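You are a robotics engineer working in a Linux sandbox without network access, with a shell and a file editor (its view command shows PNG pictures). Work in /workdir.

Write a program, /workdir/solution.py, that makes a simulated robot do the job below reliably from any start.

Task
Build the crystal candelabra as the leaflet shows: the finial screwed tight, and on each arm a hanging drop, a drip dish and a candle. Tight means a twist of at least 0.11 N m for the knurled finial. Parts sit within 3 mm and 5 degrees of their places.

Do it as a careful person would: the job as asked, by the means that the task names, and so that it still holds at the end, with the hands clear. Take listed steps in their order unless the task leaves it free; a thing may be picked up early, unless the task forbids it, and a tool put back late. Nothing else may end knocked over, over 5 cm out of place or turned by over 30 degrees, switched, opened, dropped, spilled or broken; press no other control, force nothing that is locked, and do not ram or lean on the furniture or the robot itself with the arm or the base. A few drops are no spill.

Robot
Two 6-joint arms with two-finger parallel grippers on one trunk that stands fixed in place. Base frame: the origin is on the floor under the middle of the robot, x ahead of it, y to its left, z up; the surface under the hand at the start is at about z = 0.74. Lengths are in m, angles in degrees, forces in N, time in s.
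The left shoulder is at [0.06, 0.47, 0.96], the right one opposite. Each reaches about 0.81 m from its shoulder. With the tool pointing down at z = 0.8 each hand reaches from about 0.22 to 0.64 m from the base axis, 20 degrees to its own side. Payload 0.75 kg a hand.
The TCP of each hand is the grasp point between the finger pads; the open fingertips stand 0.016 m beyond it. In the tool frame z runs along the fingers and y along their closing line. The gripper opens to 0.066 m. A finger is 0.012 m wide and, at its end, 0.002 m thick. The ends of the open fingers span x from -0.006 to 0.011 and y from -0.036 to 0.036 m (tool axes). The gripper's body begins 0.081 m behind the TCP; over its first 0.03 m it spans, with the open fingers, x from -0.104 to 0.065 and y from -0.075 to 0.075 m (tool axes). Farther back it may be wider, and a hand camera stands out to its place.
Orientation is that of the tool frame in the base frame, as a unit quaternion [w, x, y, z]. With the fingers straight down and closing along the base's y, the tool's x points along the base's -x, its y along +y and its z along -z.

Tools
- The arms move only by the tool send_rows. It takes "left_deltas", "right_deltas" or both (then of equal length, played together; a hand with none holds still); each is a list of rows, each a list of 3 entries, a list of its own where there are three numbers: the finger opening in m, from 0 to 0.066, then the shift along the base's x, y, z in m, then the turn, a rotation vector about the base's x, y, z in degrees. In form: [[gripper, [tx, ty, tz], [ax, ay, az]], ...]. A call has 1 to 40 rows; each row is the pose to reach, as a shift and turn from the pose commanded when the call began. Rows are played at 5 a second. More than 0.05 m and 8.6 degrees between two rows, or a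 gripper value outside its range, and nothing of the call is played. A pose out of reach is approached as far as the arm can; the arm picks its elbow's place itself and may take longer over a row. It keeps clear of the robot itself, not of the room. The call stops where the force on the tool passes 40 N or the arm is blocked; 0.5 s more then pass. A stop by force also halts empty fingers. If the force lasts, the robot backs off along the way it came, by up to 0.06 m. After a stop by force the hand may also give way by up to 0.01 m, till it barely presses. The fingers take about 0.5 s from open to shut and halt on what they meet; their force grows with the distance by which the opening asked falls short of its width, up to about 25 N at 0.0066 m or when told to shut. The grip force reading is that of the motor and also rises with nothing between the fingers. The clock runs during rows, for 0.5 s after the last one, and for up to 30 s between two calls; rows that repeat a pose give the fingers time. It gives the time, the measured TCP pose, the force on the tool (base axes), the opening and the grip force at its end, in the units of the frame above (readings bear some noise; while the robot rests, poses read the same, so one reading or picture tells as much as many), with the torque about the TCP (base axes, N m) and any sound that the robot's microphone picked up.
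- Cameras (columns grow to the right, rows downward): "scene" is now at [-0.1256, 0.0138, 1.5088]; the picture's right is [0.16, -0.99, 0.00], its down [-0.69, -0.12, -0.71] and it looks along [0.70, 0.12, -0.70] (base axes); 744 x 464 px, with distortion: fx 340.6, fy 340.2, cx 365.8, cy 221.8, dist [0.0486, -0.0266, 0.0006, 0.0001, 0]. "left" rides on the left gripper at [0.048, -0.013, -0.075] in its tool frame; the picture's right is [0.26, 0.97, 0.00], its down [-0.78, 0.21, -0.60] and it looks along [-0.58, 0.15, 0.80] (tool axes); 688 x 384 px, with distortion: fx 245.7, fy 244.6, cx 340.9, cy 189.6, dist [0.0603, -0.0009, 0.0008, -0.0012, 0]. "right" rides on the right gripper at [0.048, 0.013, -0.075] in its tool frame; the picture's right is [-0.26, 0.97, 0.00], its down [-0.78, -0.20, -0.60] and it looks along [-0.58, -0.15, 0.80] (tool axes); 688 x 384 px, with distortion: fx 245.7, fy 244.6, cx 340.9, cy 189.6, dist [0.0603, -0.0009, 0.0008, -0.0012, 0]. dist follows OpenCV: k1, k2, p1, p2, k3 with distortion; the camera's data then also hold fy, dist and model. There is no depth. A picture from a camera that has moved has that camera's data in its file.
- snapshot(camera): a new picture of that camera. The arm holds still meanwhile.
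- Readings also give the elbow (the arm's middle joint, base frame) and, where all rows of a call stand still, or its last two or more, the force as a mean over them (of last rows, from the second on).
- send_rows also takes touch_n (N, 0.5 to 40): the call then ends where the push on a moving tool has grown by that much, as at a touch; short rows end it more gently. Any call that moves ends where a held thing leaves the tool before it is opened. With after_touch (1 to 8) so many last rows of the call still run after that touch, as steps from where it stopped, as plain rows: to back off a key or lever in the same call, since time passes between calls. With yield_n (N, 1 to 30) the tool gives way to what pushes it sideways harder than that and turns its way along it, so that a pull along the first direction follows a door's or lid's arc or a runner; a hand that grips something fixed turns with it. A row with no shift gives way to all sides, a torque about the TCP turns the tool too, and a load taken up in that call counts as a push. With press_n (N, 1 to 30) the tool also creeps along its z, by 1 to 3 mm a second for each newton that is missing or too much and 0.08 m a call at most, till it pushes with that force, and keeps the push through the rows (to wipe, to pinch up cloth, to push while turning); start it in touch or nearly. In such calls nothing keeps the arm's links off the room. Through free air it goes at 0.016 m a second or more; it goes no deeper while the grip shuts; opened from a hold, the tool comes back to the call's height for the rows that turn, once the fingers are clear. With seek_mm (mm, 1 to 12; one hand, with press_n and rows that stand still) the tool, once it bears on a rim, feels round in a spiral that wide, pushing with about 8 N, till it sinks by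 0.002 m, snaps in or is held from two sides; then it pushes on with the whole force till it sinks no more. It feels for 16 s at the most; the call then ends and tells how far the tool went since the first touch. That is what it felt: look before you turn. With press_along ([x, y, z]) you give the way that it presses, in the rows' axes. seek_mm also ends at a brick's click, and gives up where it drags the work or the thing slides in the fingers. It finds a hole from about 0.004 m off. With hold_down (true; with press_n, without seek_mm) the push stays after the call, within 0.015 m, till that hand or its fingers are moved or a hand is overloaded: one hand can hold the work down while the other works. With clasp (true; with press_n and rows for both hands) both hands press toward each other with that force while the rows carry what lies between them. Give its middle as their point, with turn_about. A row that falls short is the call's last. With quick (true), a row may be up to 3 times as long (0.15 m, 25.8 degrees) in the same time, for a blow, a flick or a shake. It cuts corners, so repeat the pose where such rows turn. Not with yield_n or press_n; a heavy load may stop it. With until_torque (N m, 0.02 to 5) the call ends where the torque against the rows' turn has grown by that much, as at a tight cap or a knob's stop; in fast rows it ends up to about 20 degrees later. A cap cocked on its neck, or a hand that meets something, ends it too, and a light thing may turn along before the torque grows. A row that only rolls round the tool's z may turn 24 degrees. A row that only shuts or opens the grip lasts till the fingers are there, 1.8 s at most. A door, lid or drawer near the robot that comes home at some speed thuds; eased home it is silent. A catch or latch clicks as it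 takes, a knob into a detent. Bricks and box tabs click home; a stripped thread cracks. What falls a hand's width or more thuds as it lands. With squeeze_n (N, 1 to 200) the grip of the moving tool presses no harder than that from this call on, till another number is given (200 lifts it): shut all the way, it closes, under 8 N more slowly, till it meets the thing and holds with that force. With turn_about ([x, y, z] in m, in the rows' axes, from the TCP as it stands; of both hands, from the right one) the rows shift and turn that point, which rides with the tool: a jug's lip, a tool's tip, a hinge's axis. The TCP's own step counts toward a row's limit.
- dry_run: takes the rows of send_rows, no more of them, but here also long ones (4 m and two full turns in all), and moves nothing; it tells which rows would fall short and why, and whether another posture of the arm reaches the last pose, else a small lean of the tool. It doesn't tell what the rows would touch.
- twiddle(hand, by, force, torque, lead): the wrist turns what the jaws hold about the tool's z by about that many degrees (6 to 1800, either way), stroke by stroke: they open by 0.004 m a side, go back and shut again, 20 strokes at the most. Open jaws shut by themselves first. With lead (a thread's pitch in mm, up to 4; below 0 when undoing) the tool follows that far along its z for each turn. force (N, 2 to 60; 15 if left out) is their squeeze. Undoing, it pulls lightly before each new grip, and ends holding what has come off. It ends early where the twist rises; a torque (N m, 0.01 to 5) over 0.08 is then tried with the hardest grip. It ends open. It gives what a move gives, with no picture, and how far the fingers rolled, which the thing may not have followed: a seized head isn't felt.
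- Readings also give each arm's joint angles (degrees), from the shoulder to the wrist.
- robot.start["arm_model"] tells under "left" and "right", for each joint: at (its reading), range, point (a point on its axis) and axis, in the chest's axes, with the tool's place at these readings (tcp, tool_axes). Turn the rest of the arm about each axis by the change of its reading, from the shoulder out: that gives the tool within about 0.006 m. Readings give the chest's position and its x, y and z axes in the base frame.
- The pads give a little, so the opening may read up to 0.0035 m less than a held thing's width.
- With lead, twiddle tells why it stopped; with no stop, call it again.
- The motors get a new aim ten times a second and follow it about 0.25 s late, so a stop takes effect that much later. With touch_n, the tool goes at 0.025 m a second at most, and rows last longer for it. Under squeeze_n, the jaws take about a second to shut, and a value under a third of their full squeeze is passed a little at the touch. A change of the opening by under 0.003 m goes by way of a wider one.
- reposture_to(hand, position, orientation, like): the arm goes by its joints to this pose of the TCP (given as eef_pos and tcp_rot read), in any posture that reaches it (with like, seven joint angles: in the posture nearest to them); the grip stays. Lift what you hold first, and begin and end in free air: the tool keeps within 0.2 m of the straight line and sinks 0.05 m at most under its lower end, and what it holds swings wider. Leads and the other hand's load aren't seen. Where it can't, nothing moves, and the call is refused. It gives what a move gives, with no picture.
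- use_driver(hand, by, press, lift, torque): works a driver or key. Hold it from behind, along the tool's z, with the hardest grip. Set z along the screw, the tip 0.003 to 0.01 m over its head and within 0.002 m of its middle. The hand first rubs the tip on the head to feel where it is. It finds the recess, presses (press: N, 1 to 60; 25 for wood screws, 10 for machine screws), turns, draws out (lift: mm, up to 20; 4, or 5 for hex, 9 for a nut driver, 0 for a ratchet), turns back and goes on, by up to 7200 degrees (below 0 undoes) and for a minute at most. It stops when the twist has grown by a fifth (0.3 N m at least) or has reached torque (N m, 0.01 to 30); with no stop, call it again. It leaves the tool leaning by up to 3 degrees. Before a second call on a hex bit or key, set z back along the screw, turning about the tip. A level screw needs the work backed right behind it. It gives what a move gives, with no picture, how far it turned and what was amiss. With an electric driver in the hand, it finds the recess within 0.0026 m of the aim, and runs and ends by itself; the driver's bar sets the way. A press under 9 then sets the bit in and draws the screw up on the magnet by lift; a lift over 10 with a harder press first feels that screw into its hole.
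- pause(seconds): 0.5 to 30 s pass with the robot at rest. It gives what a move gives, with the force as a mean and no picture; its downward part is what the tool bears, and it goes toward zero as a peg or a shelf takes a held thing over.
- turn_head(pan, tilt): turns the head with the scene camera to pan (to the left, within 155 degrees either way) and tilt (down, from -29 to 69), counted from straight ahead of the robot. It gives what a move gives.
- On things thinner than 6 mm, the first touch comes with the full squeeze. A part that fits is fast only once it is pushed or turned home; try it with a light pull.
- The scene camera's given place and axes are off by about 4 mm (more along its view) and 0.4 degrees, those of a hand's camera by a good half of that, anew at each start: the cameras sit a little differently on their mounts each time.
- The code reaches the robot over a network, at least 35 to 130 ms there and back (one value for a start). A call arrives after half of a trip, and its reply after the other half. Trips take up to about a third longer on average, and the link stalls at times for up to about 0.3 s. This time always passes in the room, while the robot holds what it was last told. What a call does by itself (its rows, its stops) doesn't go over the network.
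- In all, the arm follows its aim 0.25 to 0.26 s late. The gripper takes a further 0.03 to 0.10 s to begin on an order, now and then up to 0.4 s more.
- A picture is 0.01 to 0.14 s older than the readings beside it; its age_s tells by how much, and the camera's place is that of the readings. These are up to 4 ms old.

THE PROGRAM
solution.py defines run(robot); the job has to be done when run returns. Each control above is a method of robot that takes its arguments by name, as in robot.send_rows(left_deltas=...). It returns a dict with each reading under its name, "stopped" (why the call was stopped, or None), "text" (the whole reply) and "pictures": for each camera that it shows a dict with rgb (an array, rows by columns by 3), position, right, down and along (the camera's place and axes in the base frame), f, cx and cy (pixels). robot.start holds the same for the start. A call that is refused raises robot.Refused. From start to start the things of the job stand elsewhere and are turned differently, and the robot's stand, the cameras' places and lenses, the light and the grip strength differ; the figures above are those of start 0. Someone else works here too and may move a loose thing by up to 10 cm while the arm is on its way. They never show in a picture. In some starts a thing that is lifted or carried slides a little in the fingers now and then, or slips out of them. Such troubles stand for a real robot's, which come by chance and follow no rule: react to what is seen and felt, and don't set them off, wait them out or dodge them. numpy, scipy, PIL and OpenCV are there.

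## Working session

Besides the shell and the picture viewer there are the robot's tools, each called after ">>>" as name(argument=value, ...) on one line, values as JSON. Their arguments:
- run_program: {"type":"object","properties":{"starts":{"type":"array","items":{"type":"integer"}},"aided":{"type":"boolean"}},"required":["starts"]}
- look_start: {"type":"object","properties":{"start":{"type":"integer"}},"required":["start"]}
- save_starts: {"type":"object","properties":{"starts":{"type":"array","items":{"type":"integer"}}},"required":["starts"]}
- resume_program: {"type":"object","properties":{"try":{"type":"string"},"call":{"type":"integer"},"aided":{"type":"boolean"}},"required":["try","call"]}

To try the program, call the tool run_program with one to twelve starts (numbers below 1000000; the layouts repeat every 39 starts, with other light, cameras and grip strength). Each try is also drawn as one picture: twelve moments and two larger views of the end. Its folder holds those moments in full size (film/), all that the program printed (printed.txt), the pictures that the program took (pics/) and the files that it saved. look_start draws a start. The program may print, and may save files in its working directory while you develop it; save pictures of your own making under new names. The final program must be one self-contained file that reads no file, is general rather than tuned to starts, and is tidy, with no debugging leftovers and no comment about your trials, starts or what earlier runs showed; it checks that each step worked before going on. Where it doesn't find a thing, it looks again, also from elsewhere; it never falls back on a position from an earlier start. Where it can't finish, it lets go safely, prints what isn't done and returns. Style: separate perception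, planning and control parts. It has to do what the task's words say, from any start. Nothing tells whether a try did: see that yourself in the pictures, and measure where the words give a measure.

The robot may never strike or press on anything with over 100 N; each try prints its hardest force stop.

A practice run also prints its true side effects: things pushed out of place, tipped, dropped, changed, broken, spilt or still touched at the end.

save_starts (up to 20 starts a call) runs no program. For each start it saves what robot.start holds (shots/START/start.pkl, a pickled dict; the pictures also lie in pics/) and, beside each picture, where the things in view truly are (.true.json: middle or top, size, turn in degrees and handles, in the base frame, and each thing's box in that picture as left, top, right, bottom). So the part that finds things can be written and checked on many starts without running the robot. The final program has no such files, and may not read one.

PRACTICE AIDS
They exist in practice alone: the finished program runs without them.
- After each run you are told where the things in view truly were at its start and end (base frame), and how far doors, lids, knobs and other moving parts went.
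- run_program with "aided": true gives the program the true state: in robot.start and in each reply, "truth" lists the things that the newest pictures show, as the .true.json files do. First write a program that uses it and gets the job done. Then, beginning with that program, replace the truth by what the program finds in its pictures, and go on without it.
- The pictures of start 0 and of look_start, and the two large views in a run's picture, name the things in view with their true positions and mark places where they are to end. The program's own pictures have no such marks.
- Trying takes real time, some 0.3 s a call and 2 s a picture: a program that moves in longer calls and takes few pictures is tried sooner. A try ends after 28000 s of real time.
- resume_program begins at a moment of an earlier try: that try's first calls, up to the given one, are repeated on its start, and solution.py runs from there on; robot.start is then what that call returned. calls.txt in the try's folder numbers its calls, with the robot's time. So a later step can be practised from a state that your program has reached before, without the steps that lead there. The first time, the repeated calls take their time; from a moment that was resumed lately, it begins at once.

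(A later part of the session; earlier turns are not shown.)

```bash
cd /workdir && cat src/30_pictures.py
```

```text
# ======================================================================================================================
# Perception: pictures and model edges
# ======================================================================================================================

CELL, PLAN_CORNER, PLAN_SHAPE = 0.003, np.array([0.12, -0.75]), (240, 540)  # the floor plan covers the arms' reach


def ramp(values, low, high):
    return np.clip((values - low) / (high - low), 0, 1).astype(np.float32)


def sample(image, places):
    places = np.asarray(places, np.float32)
    return cv2.remap(image, places[..., 0], places[..., 1], cv2.INTER_LINEAR, borderMode=cv2.BORDER_REPLICATE)


def given_frame(data):
    """The camera frame that comes with a picture."""
    u, _, v = np.linalg.svd(np.array([data["right"], data["down"], data["along"]], float).T)
    return pose(data["position"], u @ v)


class Picture:
    """An undistorted picture, its colour cues, and how the arms stood when it was taken."""

    def __init__(self, camera, data, postures):
        self.camera, self.postures = camera, postures
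        self.focal, self.centre = np.array([data["f"], data["fy"]]), np.array([data["cx"], data["cy"]])
        self.size = np.array(data["rgb"].shape[1::-1])
        matrix = np.array([[data["f"], 0, data["cx"]], [0, data["fy"], data["cy"]], [0, 0, 1]])
        source = cv2.initUndistortRectifyMap(matrix, np.array(data["dist"], float), None, matrix,
                                             tuple(self.size.tolist()), cv2.CV_32FC2)[0]
        self.rgb = cv2.remap(np.ascontiguousarray(data["rgb"]), source, None, cv2.INTER_CUBIC,
                             borderMode=cv2.BORDER_REPLICATE)
        self.valid = ((source > 3) & (source < self.size - 4)).all(-1)
        self.lab = cv2.cvtColor(self.rgb.astype(np.float32) / 255, cv2.COLOR_RGB2Lab) * np.float32([0.6, 1, 1])
        self.cues = self.colour_cues()
        self.slopes = {}

    def colour_cues(self):
        """For some materials, how much each pixel looks like it, from 0 to 1."""
        smooth = cv2.GaussianBlur(self.rgb.astype(np.float32), (0, 0), 0.6)
        red, green, blue = np.moveaxis(np.log(smooth + 6), -1, 0)
        yellow = 2 * green - red - blue
        plain = self.valid & (np.abs(yellow - 0.07) < 0.12) & (smooth[..., 0] > 110) & (smooth[..., 0] < 250)
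        yellow -= np.median(yellow[plain]) if plain.mean() > 0.02 else 0.07
        lit, clipped = ramp(smooth.max(-1), 45, 75), ramp(smooth[..., 0], 246, 254)
        brass = ramp(yellow - 0.07 * clipped, 0.07, 0.2) * lit
        streak = ramp(cv2.morphologyEx(smooth[..., 1], cv2.MORPH_TOPHAT, np.ones((11, 11))), 15, 45) * ramp(red - blue, 0.03, 0.1)
        shine = np.maximum(streak, ramp(smooth[..., 1], 236, 250)) * (0.4 + 0.5 * cv2.dilate(brass, np.ones((9, 9))))
        return {BRASS: np.maximum(brass, shine),
                PINK: ramp(-yellow, 0.1, 0.25) * lit,
                SHADE: ramp(-smooth.max(-1), -130, -70)}

    @cached_property
    def warmth(self):
        """The log of red over blue: high on wood, low on wax and below zero on the boards."""
        smooth = cv2.GaussianBlur(self.rgb.astype(np.float32), (0, 0), 1.0)
        return np.log((smooth[..., 0] + 20) / (smooth[..., 2] + 20))

    def likely(self, material):
        """A cue to search by; wax is told from the wood around it."""
        if material != CREAM:
            return self.cues[material]
        wood = np.percentile(self.warmth[self.valid & (self.lab[..., 0] > 30)], 70)
        return ramp(wood - self.warmth, 0.06, 0.14) * ramp(self.warmth, -0.05, 0.03) * ramp(self.lab[..., 0], 30, 38)

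    def project(self, points):
        return points[..., :2] / np.maximum(points[..., 2:], 1e-3) * self.focal + self.centre

    def shows(self, pixels):
        inside = ((pixels > 0) & (pixels < self.size - 1)).all(-1)
        column, row = np.moveaxis(np.where(inside[..., None], pixels + 0.5, 0).astype(int), -1, 0)
        return inside & self.valid[row, column]

    def slope_map(self, material):
        """Per pixel: the direction of any edge as a double angle, and the slope of the material's cue."""
        if material not in self.slopes:
            slope = lambda image, *way: cv2.Sobel(cv2.GaussianBlur(image, (0, 0), 1.0), -1, *way) / 8
            if material is None:
                gx, gy = slope(self.lab, 1, 0), slope(self.lab, 0, 1)
                xx, xy, yy = (gx * gx).sum(-1), (gx * gy).sum(-1), (gy * gy).sum(-1)
                layers = np.dstack([xx - yy, 2 * xy]) / (xx + yy + 2)[..., None]
            else:
                layers = 5 * np.dstack([slope(self.cues[material], 1, 0), slope(self.cues[material], 0, 1)])
            self.slopes[material] = cv2.GaussianBlur(layers * self.valid[..., None], (0, 0), 1.3)
        return self.slopes[material]


@dataclass
class Outline:
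    """Points on the edges that a model shows to a camera."""
    points: np.ndarray  # in the model's frame
    pixels: np.ndarray
    normals: np.ndarray  # in the picture, pointing away from the nearer face
    rim: np.ndarray  # true on the silhouette, false on creases
    material: np.ndarray

    def __len__(self):
        return len(self.points)

    def __getitem__(self, which):
        return Outline(*(values[which] for values in vars(self).values()))


class View:
    """A picture with its camera's frame and the things that stand in the way in it."""

    def __init__(self, picture, frame, solids=(), balls=np.zeros((0, 4))):
        self.picture, self.frame, self.to_camera = picture, frame, inverse(frame)
        self.screens = {key: self.facets(mesh, place) for key, mesh, place in solids if self.may_show(mesh, place)}
        self.balls = np.c_[apply(self.to_camera, balls[:, :3]), balls[:, 3]]

    def pixels(self, points):
        return self.picture.project(apply(self.to_camera, points))

    def on_level(self, pixels, height):
        """Where the rays through pixels meet a level plane."""
        rays = np.insert((pixels - self.picture.centre) / self.picture.focal, 2, 1, axis=-1) @ self.frame[:3, :3].T
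        return self.frame[:3, 3] + rays * (height - self.frame[2, 3]) / np.minimum(rays[..., 2:], -1e-3)

    def from_above(self, image, height):
        """An image of this view, laid onto the cells of the floor plan at a height."""
        plane = self.to_camera[:3] @ np.c_[[CELL, 0, 0, 0], [0, CELL, 0, 0], [*PLAN_CORNER, height, 1]]
        matrix = (np.r_[np.c_[np.diag(self.picture.focal), self.picture.centre], [Z]] @ plane)[:, [1, 0, 2]]
        return cv2.warpPerspective(image, matrix, PLAN_SHAPE[::-1], flags=cv2.WARP_INVERSE_MAP | cv2.INTER_LINEAR)

    def may_show(self, mesh, place):
        middle = apply(self.to_camera @ place, mesh.middle)
        spread = (self.picture.size / 2 + 10) / self.picture.focal
        return bool((np.abs(middle[:2]) - spread * middle[2] < mesh.radius * np.hypot(1, spread)).all())

    def facets(self, mesh, place):
        """The triangles that face the camera, as rows of (column, row, depth), and their materials."""
        local = self.to_camera @ place
        facing = mesh.normals @ inverse(local)[:3, 3] > mesh.offsets
        vertices = apply(local, mesh.vertices)
        facing &= (vertices[mesh.faces, 2] > 0.004).all(1)
        return np.c_[self.picture.project(vertices), vertices[:, 2]][mesh.faces[facing]], mesh.material[facing]

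    def hidden(self, pixels, depths, own, key):
        """Which points lie behind the model's own triangles, other things or the robot."""
        facets = np.concatenate([own] + [screen[0] for other, screen in self.screens.items() if other is not key])
        low, high = facets[..., :2].min(1), facets[..., :2].max(1)
        near = (high > pixels.min(0)).all(1) & (low < pixels.max(0)).all(1) & (facets[..., 2].min(1) < depths.max())
        facets, low, high = facets[near], low[near], high[near]
        column, row = pixels.T[..., None]
        i, j = np.nonzero((column > low[:, 0]) & (column < high[:, 0]) & (row > low[:, 1]) & (row < high[:, 1]))
        spokes = facets[j, :, :2] - pixels[i, None]
        shares = spokes[:, [1, 2, 0], 0] * spokes[:, [2, 0, 1], 1] - spokes[:, [1, 2, 0], 1] * spokes[:, [2, 0, 1], 0]
        shares /= shares.sum(1, keepdims=True) + 1e-12
        covered = np.zeros(len(pixels), bool)
        covered[i[(shares > 0).all(1) & ((shares / facets[j, :, 2]).sum(1) > 1 / (depths[i] - 0.0008))]] = True
        rays = unit(np.insert((pixels - self.picture.centre) / self.picture.focal, 2, 1, axis=1))
        along = rays @ self.balls[:, :3].T
        aside = (self.balls[:, :3] ** 2).sum(1) - along ** 2
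        return covered | ((aside < self.balls[:, 3] ** 2) & (along > 0) & (along < (depths / rays[:, 2])[:, None])).any(1)

    def outline(self, mesh, place, key=None, most=260):
        """Evenly spaced points on the model's visible edges."""
        local = self.to_camera @ place
        facing = mesh.normals @ inverse(local)[:3, 3] > mesh.offsets
        first, second = facing[mesh.beside].T
        vertices = apply(local, mesh.vertices)
        edges = np.flatnonzero(((first != second) | (first & mesh.sharp)) & (vertices[mesh.edges, 2] > 0.03).any(1))
        ends = vertices[mesh.edges[edges]]
        behind = np.maximum(0.03 - ends[..., 2:], 0) / np.maximum(np.abs(ends[:, ::-1, 2:] - ends[..., 2:]), 1e-9)
        ends = ends + behind * (ends[:, ::-1] - ends)
        runs = np.diff(self.picture.project(ends), axis=1)[:, 0]
        marks = np.r_[0, np.cumsum(np.linalg.norm(runs, axis=1))]
        at = np.arange(1, marks[-1], np.clip(marks[-1] / most, 2, 8))
        k = np.searchsorted(marks, at) - 1
        share = (at - marks[k]) / (marks[k + 1] - marks[k])
        weights = np.c_[1 - share, share] / ends[k, :, 2]
        points = (ends[k] * weights[..., None]).sum(1) / weights.sum(1, keepdims=True)
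        pixels, normals = self.picture.project(points), unit(runs[k])[:, ::-1] * [1, -1]
        faces = np.where(first[edges], *mesh.beside[edges].T)[k]
        inward = self.picture.project(0.98 * points + 0.02 * vertices[mesh.faces[faces]].mean(1)) - pixels
        normals *= np.where((inward * normals).sum(1) > 0, -1, 1)[:, None]
        line = Outline(apply(inverse(local), points), pixels, normals, (first != second)[edges][k], mesh.material[faces])
        shown = self.picture.shows(pixels)
        line, depths = line[shown], points[shown, 2]
        if not len(line):
            return line
        beside = line.pixels + 0.3 * line.normals * line.rim[:, None]
        return line[~self.hidden(beside, depths, self.facets(mesh, place)[0], key)]

    def flow(self, points, pivot):
        """How the pixels of points move with a small shift and a small turn about the pivot: (n, 2, 6)."""
        seen = apply(self.to_camera, points)
        rows = self.frame[:3, :2].T - (seen[:, :2] / seen[:, 2:])[..., None] * self.frame[:3, 2]
        rows = rows * (self.picture.focal / seen[:, 2:])[..., None]
        return np.concatenate([rows, np.cross((points - pivot)[:, None], rows)], axis=-1)

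    def edges_near(self, line, reach):
        """For each outline point: how far along its normal the likeliest edge lies, and how clear that edge is."""
        steps = np.arange(-reach - 2, reach + 2.01, 0.5)
        places = line.pixels[:, None] + line.normals[:, None] * steps[:, None]
        sideways = 1.2 * line.normals[:, None, ::-1] * [1, -1]
        colours = sum(sample(self.picture.lab, places + k * sideways) for k in (-1, 0, 1)) / 3
        contrast = np.linalg.norm(colours[:, 6:-2] - colours[:, 2:-6], axis=-1)
        merit = np.minimum(contrast, 16) / 16
        for material in set(line.material) & set(self.picture.cues):
            mine = line.material == material
            cue = sample(self.picture.cues[material], places[mine])
            inner, outer = np.maximum(cue[:, :-8], cue[:, 2:-6]), cue[:, 8:]
            merit[mine] *= 0.3 + 0.7 * inner + np.maximum(inner - outer, 0) * line.rim[mine, None]
        steps = steps[4:-4]
        merit[:, 1:-1] *= (contrast[:, 1:-1] >= contrast[:, 2:]) & (contrast[:, 1:-1] > contrast[:, :-2])
        k = 1 + (merit * np.exp(-(steps / reach) ** 2))[:, 1:-1].argmax(1)
        rows = np.arange(len(line))
        before, peak, after = (contrast[rows, k + d] for d in (-1, 0, 1))
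        offsets = steps[k] + np.clip(0.25 * (before - after) / np.minimum(before - 2 * peak + after, -1e-6), -0.5, 0.5)
        return offsets, ramp(peak, 2, 8) * ramp(merit[rows, k], 0.05, 0.45) * np.where(line.material == GLASS, 0.3, 1)

    def likeness(self, line, pixels):
        """How well the outline matches the picture when its points lie at other pixels; one value for each set."""
        nx, ny = line.normals.T
        score = np.einsum("kni,ni->k", sample(self.picture.slope_map(None), pixels), np.c_[nx * nx - ny * ny, 2 * nx * ny])
        for material in set(line.material[line.rim]) & set(self.picture.cues):
            mine = line.rim & (line.material == material)
            score -= np.einsum("kni,ni->k", sample(self.picture.slope_map(material), pixels[:, mine]), line.normals[mine])
        return score


def best_sample(score, mean, root, rounds=6, count=500):
    """Cross-entropy search for the best vector near mean; root scales unit noise, and far-off vectors cost a little."""
    random = np.random.default_rng(0)
    centre, spread = np.zeros(root.shape[1]), np.eye(root.shape[1]) * 1.3
    for _ in range(rounds):
        noise = centre + random.normal(size=(count, len(centre))) @ spread.T
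        best = noise[np.argsort(0.004 * (noise ** 2).sum(1) - score(mean + noise @ root.T))[:count // 20]]
        centre, spread = best[:count // 60].mean(0), np.linalg.cholesky(0.8 * np.cov(best.T) + 0.12 * spread @ spread.T)
    return mean + root @ centre


@dataclass
class Fit:
    frame: np.ndarray
    step: np.ndarray  # the shift of the model's middle, and the turn about it, from the first guess
    information: np.ndarray
    pull: np.ndarray  # the information vector that belongs to it
    surprise: float  # the step's squared size in units of the spread
    points: int  # visible outline points
    support: float  # their share that lies on an edge in the picture
    colour: float  # their share that has the right colour on its inner side


def fit_model(kind, guess, spread, views, key=None):
    """Moves a model from the guess, within the spread (a 6 x 6 covariance), onto the edges in the views."""
    mesh, middle = kind.mesh, apply(guess, kind.mesh.middle)
    moved = lambda step: shifted(turned_about(guess, rotation(step[3:]), middle), step[:3])
    lines = [(view, view.outline(mesh, guess, key)) for view in views if view.may_show(mesh, guess)]
    lines = [(view, line) for view, line in lines if len(line) >= 8]
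    if not lines:
        return None
    flows = [view.flow(apply(guess, line.points), middle) for view, line in lines]
    doubt = max(np.sqrt(np.einsum("nai,ij,naj->n", flow, spread, flow).mean()) for flow in flows)
    step, prior = np.zeros(6), np.linalg.inv(spread)
    if doubt > 3:
        def score(steps):
            return sum(view.likeness(line, line.pixels + (steps @ flow.reshape(-1, 6).T).reshape(len(steps), -1, 2))
                       for (view, line), flow in zip(lines, flows)) / sum(len(line) for _, line in lines)
        step = best_sample(score, step, np.linalg.cholesky(spread))
    for turn, reach in enumerate((6, 4, 3, 2.5, 2, 2) if doubt > 1.5 else (3.5, 2.5, 2)):
        frame = moved(step)
        if turn in (0, 2) and doubt > 1.5:
            lines = [(view, view.outline(mesh, frame, key)) for view, _ in lines]
            lines = [(view, line) for view, line in lines if len(line)]
        information, slope, hits, colours = np.zeros((6, 6)), np.zeros(6), [], []
        for view, line in lines:
            points = apply(frame, line.points)
            line.pixels = view.pixels(points)
            offsets, clear = view.edges_near(line, reach)
            rows = np.einsum("na,nai->ni", line.normals, view.flow(points, middle + step[:3]))
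            weights = clear / (1 + (offsets / (0.45 * reach)) ** 2) ** 2 * min(1.0, 150 / len(line))
            information += rows.T @ (rows * weights[:, None])
            slope += rows.T @ (weights * offsets)
            hits.append(((np.abs(offsets) < 1.2) & (clear > 0.25))[line.material != GLASS])
            for material in set(line.material) & {BRASS, PINK}:
                inner = (line.pixels - 1.5 * line.normals)[None, line.material == material]
                colours.append(sample(view.picture.cues[material], inner)[0] > 0.3)
        if kind.round:
            spinless = np.eye(6) - np.outer(*[np.r_[0, 0, 0, frame[:3, 2]]] * 2)
            information, slope = spinless @ information @ spinless, spinless @ slope
        pull = slope + information @ step
        step = np.linalg.solve(information + prior, pull)
    hits = np.concatenate(hits or [[]])
    if len(hits) < 8:
        return None
    return Fit(moved(step), step, information, pull, step @ prior @ step, len(hits), hits.mean(),
               np.concatenate(colours).mean() if colours else 1.0)
```

```bash
cd /workdir && cat src/32_world.py src/40_finding.py
```

```text
# ======================================================================================================================
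# Perception: one estimate of the arms' errors, the cameras' mounts and the places of all things
# ======================================================================================================================


def spread_of(shift, turn):
    """A 6 x 6 covariance from standard deviations in mm and degrees, each one value or three."""
    return np.diag(np.r_[np.broadcast_to(shift, 3) * MM, np.radians(np.broadcast_to(turn, 3))] ** 2)


def turned_spread(spread, turn):
    both = np.kron(np.eye(2), turn)
    return both @ spread @ both.T


def lever(offset):
    """Carries a small shift and turn to a point at that offset."""
    return np.block([[np.eye(3), -skew(offset)], [np.zeros((3, 3)), np.eye(3)]])


@dataclass(eq=False)
class Body:
    """A thing or a camera, placed on its parent: another body, a limb, or the room if None."""
    kind: Kind
    local: np.ndarray
    parent: object = None
    slots: slice = None
    misses: int = 0  # pictures in a row that should have shown it there and did not

    @property
    def frame(self):
        return self.local if self.parent is None else self.parent.frame @ self.local

    @property
    def middle(self):
        return apply(self.frame, self.kind.mesh.middle)

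    @property
    def root(self):
        return self.parent.root if isinstance(self.parent, Body) else self.parent or self

    def correct(self, error):
        self.local = nudged(self.local, error)

    def motion(self, point, size):
        """How the estimate's errors shift and turn this body, taken at a point: a 6 x size matrix."""
        rows = np.zeros((6, size)) if self.parent is None else self.parent.motion(point, size)
        axes = np.eye(3) if self.parent is None else self.parent.frame[:3, :3]
        rows[:, self.slots] = lever(point - self.frame[:3, 3]) @ np.kron(np.eye(2), axes)
        return rows


class Limb:
    """An arm as it truly stands: its readings, the joints' zero errors, its base's shift and a little play."""
    PLAY = spread_of(0.5, 0.15)
    SPREAD = block_diag(np.diag(np.radians([1.0, 0.4, 0.5, 3.2, 1.8, 1.5]) ** 2), 0.005 ** 2 * np.eye(3), PLAY)

    def __init__(self, side, joints, opening):
        self.side, self.joints, self.opening = side, joints, opening
        self.zeros, self.base, self.play, self.slots = np.zeros(6), np.zeros(3), np.zeros(6), None

    @property
    def frame(self):
        return nudged(self.linkage(self.joints)[0], self.play)

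    def linkage(self, joints):
        tools, elbows = linkage(self.side, joints + self.zeros)
        return shifted(tools, self.base), elbows + self.base

    def joints_for(self, tools):
        """The readings at which the tool is truly at these frames, and their room to the limits."""
        joints = joints_for(self.side, pose(tools[..., :3, 3] - self.base - self.play[:3],
                                            rotation(-self.play[3:]) @ tools[..., :3, :3]))[0]
        return joints - self.zeros, np.minimum(joint_room(joints - self.zeros), joints[..., 2] - STRETCHED)

    def spheres(self, joints, opening):
        """The centres and radii of spheres over gripper and forearm, for an array of postures."""
        tools, elbows = self.linkage(joints)
        hand = hand_spheres(opening)
        centres = apply(tools, hand[:, :3])
        forearm = centres[..., -1:, :] + (elbows[..., None, :] - centres[..., -1:, :]) * np.linspace(0.13, 1, 7)[:, None]
        return np.concatenate([centres, forearm], axis=-2), np.r_[hand[:, 3], [0.04] * 7]

    def correct(self, error):
        self.zeros, self.base, self.play = self.zeros + np.degrees(error[:6]), self.base + error[6:9], self.play + error[9:]

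    def motion(self, point, size):
        tools = self.linkage(self.joints + np.r_[np.zeros((1, 6)), 0.01 * np.eye(6)])[0]
        by_joint = np.array([difference(tool, tools[0]) for tool in tools[1:]]).T / np.radians(0.01)
        rows = np.zeros((6, size))
        rows[:, self.slots] = lever(point - tools[0, :3, 3]) @ np.c_[by_joint, np.eye(6)[:, :3], np.eye(6)]
        return rows


def finger_mesh(opening, margin=0.0):
    """Both fingers in the tool frame; with a margin, also their knuckles."""
    def section(z):
        x0, x1, y0, y1 = np.array(finger_section(z * MM)) / MM + np.array([-1, 1, -0.4, 1]) * margin
        return [(x1, y1, z), (x0, y0 + 0.45 * (y1 - y0), z), (x0, y0, z), (x1, y0, z)]
    pieces = [skin([section(-55), section(14.2 + margin), np.mean(section(14.2 + margin), axis=0) + np.zeros((4, 3))], SHADE)]
    if margin:
        pieces.append(box((-20, 26), (4, 35), (-70, -35), SHADE))
    pieces = [(vertices + [0, opening / MM / 2, 0], faces, material) for vertices, faces, material in pieces]
    return Mesh(*pieces, *[(vertices * [1, -1, 1], faces[:, ::-1], material) for vertices, faces, material in pieces])


class World:
    """A Kalman filter over limbs, cameras and things, fed with model fits in pictures."""

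    def __init__(self, postures):
        self.covariance = np.zeros((0, 0))
        self.nodes, self.bodies, self.cameras = [], [], {}
        self.limbs = {side: self.enrol(Limb(side, *postures[side]), Limb.SPREAD) for side in SIDES}

    def enrol(self, node, spread):
        node.slots = slice(len(self.covariance), len(self.covariance) + len(spread))
        self.covariance = block_diag(self.covariance, spread)
        self.nodes.append(node)
        return node

    def mount_camera(self, name, local):
        spread = spread_of(4.5, 0.45) if name == "scene" else spread_of(2.0, 0.25)
        self.cameras[name] = self.enrol(Body(None, local, self.limbs.get(name)), spread)

    def add(self, kind, frame, spread):
        self.bodies.append(self.enrol(Body(kind, frame), spread))
        return self.bodies[-1]

    def remove(self, body):
        for child in [other for other in self.bodies if other.parent is body]:
            self.attach(child, None)
        self.bodies.remove(body)

    def all(self, *kinds):
        return [body for body in self.bodies if body.kind in kinds]

    def missing(self, kind):
        return kind.count - len(self.all(kind))

    def crowded(self, kind, frame):
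        """Whether a part at this frame would be inside another part or the table."""
        points = apply(frame, kind.core)
        return points[:, 2].min() < TABLE - 0.005 or any(
            (body.kind.distance(apply(inverse(body.frame), points)) < 0.002).mean() > 0.15 for body in self.all(STAND, *PARTS))

    def floor(self, points):
        """The height of table or board under each point."""
        on_board = [(np.abs(apply(inverse(board.frame), points)[..., :2]) < BOARD_HALF).all(-1)
                    for board in self.all(ARM_BOARD, CANDLE_BOARD)]
        return np.where(np.any(on_board, axis=0), BOARD_TOP, TABLE)

    def on_the_table(self, points):
        """Whether points are surely over the table: within the reach of both boards, front to back and side to side."""
        corners = np.array([apply(board.frame, board.kind.mesh.vertices)[:, :2] for board in self.all(ARM_BOARD, CANDLE_BOARD)])
        low, high = corners.min(1), corners.max(1)
        return ((points[..., :2] > (low[:, 0].max(), low[:, 1].min())) & (points[..., :2] < (high[:, 0].min(), high[:, 1].max()))).all(-1)

    def near_the_work(self, points):
        corners = np.concatenate([apply(body.frame, body.kind.mesh.vertices) for body in self.all(STAND, ARM_BOARD, CANDLE_BOARD)])
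        return ((points > corners.min(0) - 0.24) & (points < corners.max(0) + 0.24)).all(-1)

    def relative_motion(self, node, reference, point):
        size = len(self.covariance)
        return node.motion(point, size) - (0 if reference is None else reference.motion(point, size))

    def doubt(self, body, reference, point):
        """The standard deviation of a point of the body, as seen from the reference, along its worst direction."""
        rows = self.relative_motion(body, reference, point)[:3]
        return np.sqrt(np.linalg.eigvalsh(rows @ self.covariance @ rows.T)[-1])

    def fuse(self, rows, information, pull, floor):
        shared = self.covariance @ rows.T
        gain = shared @ np.linalg.inv(np.eye(len(rows)) + information @ (rows @ shared + floor))
        error = gain @ pull
        self.covariance -= gain @ information @ shared.T
        self.covariance = (self.covariance + self.covariance.T) / 2
        for node in self.nodes:
            node.correct(error[node.slots])

    def loosen(self, body, spread):
        """The body may have moved on its parent by that much, in the room's axes and about its middle."""
        axes = np.eye(3) if body.parent is None else body.parent.frame[:3, :3]
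        carry = lever(body.frame[:3, 3] - body.middle)
        self.covariance[body.slots, body.slots] += turned_spread(carry @ spread @ carry.T, axes.T)

    @staticmethod
    def slip(body, limb, shift, turn):
        """The spread of a slip in the fingers, given in the tool's axes at the pads, as loosen takes it."""
        carry = lever(body.middle - apply(limb.frame, PAD))
        return carry @ turned_spread(spread_of(shift, turn), limb.frame[:3, :3]) @ carry.T

    def grip(self, limb, body, grasp):
        """The shutting fingers have drawn the gripped stretch into their middle plane, and now carry the body."""
        self.attach(body, limb)
        self.loosen(body, self.slip(body, limb, [0.6, 2.5, 0.6], [3, 1.5, 2.5]))
        spot, closing = apply(body.frame @ grasp.frame, PAD), limb.frame[:3, 1]
        axis = body.frame[:3, :3] @ grasp.axis
        rows = block_diag(closing, np.cross(axis, closing)) @ self.relative_motion(body, limb, spot)
        information = np.diag([0.0004 ** -2, 0.02 ** -2])
        self.fuse(rows, information, information @ [closing @ (limb.frame[:3, 3] - spot), -closing @ axis], 0)

    def pin(self, body, reference, frame, spread):
        """Takes it as known that the body is at this frame, within a spread in the frame's axes, on the reference."""
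        if body.kind.round:
            frame = pose(frame[:3, 3], aligning(body.frame[:3, 2], frame[:3, 2]) @ body.frame[:3, :3])
        information = np.linalg.inv(turned_spread(spread, frame[:3, :3]))
        rows = self.relative_motion(body, reference, body.frame[:3, 3])
        self.fuse(rows, information, information @ difference(frame, body.frame), 0)

    def attach(self, body, parent):
        """From now on the body moves with this parent."""
        frame, base = body.frame, np.eye(4) if parent is None else parent.frame
        change = np.eye(len(self.covariance))
        change[body.slots] = np.kron(np.eye(2), base[:3, :3].T) @ self.relative_motion(body, parent, frame[:3, 3])
        self.covariance = change @ self.covariance @ change.T
        body.parent, body.local = parent, inverse(base) @ frame

    def set_postures(self, postures):
        """New readings; what was known of an arm's play fades with the way that it has gone."""
        for side, (joints, opening) in postures.items():
            limb = self.limbs[side]
            kept = np.exp(-np.abs(joints - limb.joints).max() / 30)
            play = slice(limb.slots.stop - 6, limb.slots.stop)
            self.covariance[play] *= kept
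            self.covariance[:, play] *= kept
            self.covariance[play, play] += (1 - kept ** 2) * Limb.PLAY
            limb.joints, limb.opening, limb.play = joints, opening, kept * limb.play

    def postures(self):
        return {side: (limb.joints, limb.opening) for side, limb in self.limbs.items()}

    def view(self, picture):
        """The picture with the camera and the things where they are now believed to have been."""
        camera = self.cameras[picture.camera]
        solids, balls, frame = [(body, body.kind.mesh, body.frame) for body in self.bodies], [], camera.local
        for side, (joints, opening) in picture.postures.items():
            limb = self.limbs[side]
            tool = limb.frame if np.array_equal(joints, limb.joints) else limb.linkage(joints)[0]
            if camera.parent is limb:
                frame = tool @ camera.local
                solids.append((limb, finger_mesh(opening, 1.2), tool))
            else:
                balls.append(np.c_[limb.spheres(joints, opening)])
        return View(picture, frame, solids, np.concatenate(balls))

    def measure(self, view, body, slack=np.zeros((6, 6))):
        """Fits a body that may have moved by the slack, and learns from a sound fit. Returns the fit and whether it was."""
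        camera = self.cameras[view.picture.camera]
        view.frame, view.to_camera = camera.frame, inverse(camera.frame)
        sight = body.middle - view.frame[:3, 3]
        floor = turned_spread(spread_of(length(sight) * np.array([0.8, 0.8, 2.5]), 0.012 / body.kind.mesh.radius),
                              aligning(Z, sight))
        rows = self.relative_motion(body, camera, body.middle)
        spread = rows @ self.covariance @ rows.T + 4 * floor
        fit = fit_model(body.kind, body.frame, spread + slack, [view], body)
        sound = fit is not None and fit.support > 0.45 and fit.colour > 0.55 and fit.surprise < 30
        if sound:
            if fit.step @ fit.information @ np.linalg.solve(np.eye(6) + spread @ fit.information, fit.step) > 12:
                self.loosen(body, slack)
            self.fuse(rows, fit.information, fit.pull, floor + np.diag((0.03 * fit.step) ** 2))
            view.screens[body] = view.facets(body.kind.mesh, body.frame)
        return fit, sound

    def observe(self, picture, slacks={}):
        """Learns from a fresh picture: the stand first, then the others, nearest first and those with a slack last."""
        view, seen = self.view(picture), {}
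        away = lambda body: length(body.middle - view.frame[:3, 3]) - body.kind.mesh.radius
        for body in sorted(self.bodies, key=lambda body: (body in slacks, body.kind is not STAND, away(body))):
            if body in view.screens and (picture.camera == "scene" or away(body) < 0.35):
                fit, sound = self.measure(view, body, slacks.get(body, np.zeros((6, 6))))
                if not sound and body in slacks:
                    fit, sound = self.measure(view, body, 12 * slacks[body])
                if sound:
                    body.misses, seen[body] = 0, fit
                elif fit is not None and fit.points > 25:
                    body.misses += 1
        return seen

    def observe_fingers(self, picture):
        """The fingers' outline tells where the camera sits on its hand."""
        camera = self.cameras[picture.camera]
        fingers = Kind("fingers", finger_mesh(camera.parent.opening), round=False)
        knuckles = [(None, Mesh(box((-20, 26), (-80, 80), (-70, -33), SHADE)), camera.parent.frame)]
        rows = self.relative_motion(camera.parent, camera, apply(camera.parent.frame, fingers.mesh.middle))
        floor = spread_of(0.4, 0.2)
        fit = fit_model(fingers, camera.parent.frame, rows @ self.covariance @ rows.T + floor,
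                        [View(picture, camera.frame, knuckles)], fingers)
        if fit is not None and fit.support > 0.35:
            self.fuse(rows, fit.information, fit.pull, floor)
        return fit


# ======================================================================================================================
# Perception: finding things
# ======================================================================================================================

LAYERS = TABLE + CELL * np.arange(0.5, 42)


def find_boards(view):
    """The two blue boards, as (kind, frame); the one with more blocks in the right places is the candle board."""
    warmth = view.picture.warmth
    blue = ramp(np.percentile(warmth, 1) - warmth, -0.2, -0.1)
    plan = view.from_above(blue, BOARD_TOP) > 0.5
    count, labels, stats, _ = cv2.connectedComponentsWithStats(ndimage.binary_opening(plan, iterations=2).astype(np.uint8))
    frames = []
    for label in 1 + np.argsort(-stats[1:, cv2.CC_STAT_AREA])[:2]:
        corners = cv2.boxPoints(cv2.minAreaRect(np.argwhere(labels == label).astype(np.float32))) * CELL + PLAN_CORNER
        short, long = sorted([corners[1] - corners[0], corners[2] - corners[1]], key=length)
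        if abs(length(short) - 0.24) < 0.05 and abs(length(long) - 0.32) < 0.06:
            frames.append(pose((*corners.mean(0), TABLE), about(Z, wrapped(heading(long), 180) - 90)))
    if len(frames) < 2:
        return []
    blocks = np.array([holder[:3, 3] + 0.015 * Z for kind in (DROP, CANDLE) for holder in HOLDERS[kind]])
    frames.sort(key=lambda frame: sample(blue, view.pixels(apply(frame, blocks))[None]).mean())
    return list(zip((CANDLE_BOARD, ARM_BOARD), frames))


def find_stand(view):
    """The place on the table where the stand's outline matches best."""
    steps = np.array(list(itertools.product(*[np.arange(-0.05, 0.05, 0.004)] * 2, [0])))
    options = []
    for x, y in itertools.product(np.arange(0.3, 0.71, 0.1), np.arange(-0.4, 0.51, 0.1)):
        line = view.outline(STAND.mesh, pose((x, y, TABLE)))
        if len(line) > 30:
            places = steps + (x, y, TABLE)
            scores = view.likeness(line, view.pixels(places[:, None] + line.points)) / len(line)
            options.append((scores.max(), places[scores.argmax()]))
    return pose(max(options, key=lambda option: option[0])[1])


def socket_turn(views, stand):
    """By how much the stand must be turned for its sockets to lie on the dark spots of the hub, and how dark they are."""
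    turns = np.arange(-60, 60, 2.0)
    spots = np.concatenate([apply(socket, np.outer([-0.003, 0, 0.003], X)) for socket in SOCKETS])
    points = apply(stand.frame @ pose(turn=turns_about(2, turns)), spots)
    darkness = np.zeros(len(turns))
    for view in views:
        pixels = view.pixels(points)
        depths = apply(view.to_camera, points)[..., 2]
        seen = view.picture.shows(pixels) & ~view.hidden(pixels.reshape(-1, 2), depths.ravel(), np.zeros((0, 3, 3)),
                                                         stand).reshape(depths.shape)
        if seen.mean() > 0.5:
            light = sample(view.picture.lab[..., 0], pixels)
            darkness += (seen * (1 - light / np.median(light[seen]))).mean(1)
    return turns[darkness.argmax()], darkness.max()


class Search:
    """Finds loose parts: colours in several pictures vote for cells over the table, and edges decide on the poses."""

    def __init__(self, world, pictures):
        self.world, self.views = world, [world.view(picture) for picture in pictures]
        self.free = [view.picture.valid.astype(np.uint8) for view in self.views]
        for view, free in zip(self.views, self.free):
            pixels = np.moveaxis(np.indices(free.shape)[::-1], 0, -1)
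            free[(pixels - view.picture.centre) / view.picture.focal @ view.frame[2, :2] > -view.frame[2, 2]] = 0
            for screen in view.screens.values():
                self.explain(free, *screen)
            for ball in view.balls[view.balls[:, 2] > 0.02]:
                cv2.circle(free, view.picture.project(ball[:3]).astype(int).tolist(),
                           int(view.picture.focal[0] * ball[3] / ball[2]), 0, -1)

    @staticmethod
    def explain(free, facets, materials):
        """Takes the pixels of a known thing out of the vote; parts may lie on the boards."""
        for corners in np.rint(np.clip(facets[materials != BLUE, :, :2], -3e4, 3e4)).astype(np.int32):
            cv2.fillConvexPoly(free, corners, 0)

    def votes(self, material):
        """For each cell, from -1 to 1, how well the pictures agree that it holds an unknown thing of this material."""
        total = np.zeros((len(LAYERS),) + PLAN_SHAPE + (2,), np.float32)
        for view, free in zip(self.views, self.free):
            cue = view.picture.likely(material)
            image = np.dstack([2 * cue - 1, np.ones_like(cue)]) * cv2.erode(free, np.ones((3, 3), np.uint8))[..., None]
            for layer, height in zip(total, LAYERS):
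                layer += view.from_above(image, height)
        return total[..., 0] / (total[..., 1] + 1.2)

    def spots(self, votes, most=8):
        """The middles of the densest clusters of votes."""
        cells = np.pad(np.maximum(votes - 0.15, 0), [(0, -size % 3) for size in votes.shape])
        density = ndimage.gaussian_filter(cells.reshape(-1, 3, cells.shape[1] // 3, 3, cells.shape[2] // 3, 3).mean((1, 3, 5)), 0.7)
        peaks = np.argwhere((density == ndimage.maximum_filter(density, 3)) & (density > 0.012))
        peaks = peaks[np.argsort(-density[tuple(peaks.T)])]
        places = np.roll(3 * peaks + 1, -1, axis=1) * CELL + (*PLAN_CORNER, LAYERS[0])
        return places[self.world.near_the_work(places)][:most]

    def proposals(self, kind):
        """Poses that put the part's body into the votes, the best first."""
        votes = self.votes(kind.material)
        spots, core, random = self.spots(votes), kind.core, np.random.default_rng(0)
        if not len(spots):
            return []

        def score(frames):
            points = apply(frames, core)
            cells = np.rint((points - (*PLAN_CORNER, LAYERS[0])) / CELL).astype(int)
            cells = np.clip(np.roll(cells, 1, axis=-1), 0, np.array(votes.shape) - 1)
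            return np.where(points[..., 2] < TABLE - 0.002, -1, votes[tuple(np.moveaxis(cells, -1, 0))]).mean(-1)

        def rested(frames):
            """Round parts come to lie on what is under them."""
            points = apply(frames, kind.shell)
            return shifted(frames, np.multiply.outer((self.world.floor(points) - points[..., 2]).max(-1), Z)) if kind.round else frames

        turns = kind.resting_turns
        thickest = core[(np.linalg.norm(core - core[:, None], axis=-1) < 0.016).sum(1).argmax()]
        frames = rested(pose(spots[:, None] - turns @ thickest, turns).reshape(-1, 4, 4))
        frames = distinct(kind, frames[np.argsort(-score(frames))[:400]], 0.012, 40)
        for size in np.geomspace(1, 0.2, 10):
            steps = random.normal(size=(len(frames), 30, 6)) * size * np.r_[[0.005] * 3, kind.wobble]
            steps[:, 0] = 0
            spins = Rotation.from_rotvec(steps[..., 3:].reshape(-1, 3)).as_matrix().reshape(len(frames), -1, 3, 3)
            turns = spins @ frames[:, None, :3, :3]
            middles = apply(frames, kind.mesh.middle[None])
            trials = rested(pose(middles + steps[..., :3] - turns @ kind.mesh.middle, turns))
            frames = trials[np.arange(len(frames)), score(trials).argmax(1)]
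        scores = score(frames)
        order = np.argsort(-scores)
        return list(distinct(kind, frames[order[scores[order] > -0.15]], 0.012, 10))

    def verdict(self, kind, guess, spread):
        """The fit from this guess in the nearest views, and its merit from 0 to 1."""
        middle = apply(guess, kind.mesh.middle)
        views = [view for view in self.views if view.picture.shows(view.pixels(middle))]
        fit = fit_model(kind, guess, spread, sorted(views, key=lambda view: length(view.frame[:3, 3] - middle))[:5])
        if fit is None:
            return 0, None
        points = apply(fit.frame, kind.shell)
        afloat = ramp(abs((points[:, 2] - self.world.floor(points)).min()), 0.003, 0.008)
        odd = afloat + kind.round * (fit.frame[2, 2] < -0.7)
        return fit.support * fit.colour ** 0.7 * fit.points / (fit.points + 5) * 0.85 ** odd, fit

    def accept(self, kind, fit):
        body = self.world.add(kind, fit.frame, spread_of(0.01, 0.01))
        self.world.loosen(body, spread_of(2.5, 0.06 / kind.mesh.radius) + 4 * np.linalg.inv(
            fit.information + np.linalg.inv(spread_of(5, 5))))
        for view, free in zip(self.views, self.free):
            if view.may_show(kind.mesh, fit.frame):
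                view.screens[body] = view.facets(kind.mesh, fit.frame)
                self.explain(free, *view.screens[body])

    def in_holders(self, kind):
        for board in self.world.all(ARM_BOARD if kind is ARM else CANDLE_BOARD):
            for holder in HOLDERS[kind]:
                merit, fit = self.verdict(kind, board.frame @ holder, spread_of([2, 2, 1], 2))
                if merit > 0.4 and self.world.missing(kind) and not self.world.crowded(kind, fit.frame):
                    self.accept(kind, fit)

    def anywhere(self, kind, enough):
        """Takes the fits that explain the most edges first, and tries again with what is left."""
        wanted = None
        while 0 < self.world.missing(kind) != wanted:
            wanted = self.world.missing(kind)
            verdicts = [self.verdict(kind, guess, spread_of(2.5, 0.15 / kind.mesh.radius)) for guess in self.proposals(kind)]
            for _, fit in sorted([((merit - 0.4) * fit.points ** 0.3, fit) for merit, fit in verdicts if merit > enough],
                                 key=lambda verdict: -verdict[0]):
                if self.world.missing(kind) and not self.world.crowded(kind, fit.frame):
                    self.accept(kind, fit)

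    def unexplained(self):
        """Spots that have the colour of a missing part."""
        materials = {kind.material for kind in PARTS if self.world.missing(kind)}
        return [spot for material in sorted(materials) for spot in self.spots(self.votes(material), 3)]

    def run(self, enough):
        for kind in HOLDERS:
            if self.world.missing(kind):
                self.in_holders(kind)
        for kind in (ARM, COLUMN, DISH, FINIAL, DROP, CANDLE):
            self.anywhere(kind, enough)


def distinct(kind, frames, apart, most):
    """The frames, without those that put the part much where an earlier one does."""
    marks = apply(frames, kind.mesh.middle + kind.mesh.radius * (np.array([Z, -Z]) if kind.round else np.r_[np.eye(3), [-X]]))
    chosen, free = [], np.ones(len(frames), bool)
    while free.any() and len(chosen) < most:
        chosen.append(free.argmax())
        free &= np.linalg.norm(marks - marks[chosen[-1]], axis=-1).max(1) > apart
    return frames[chosen]
```

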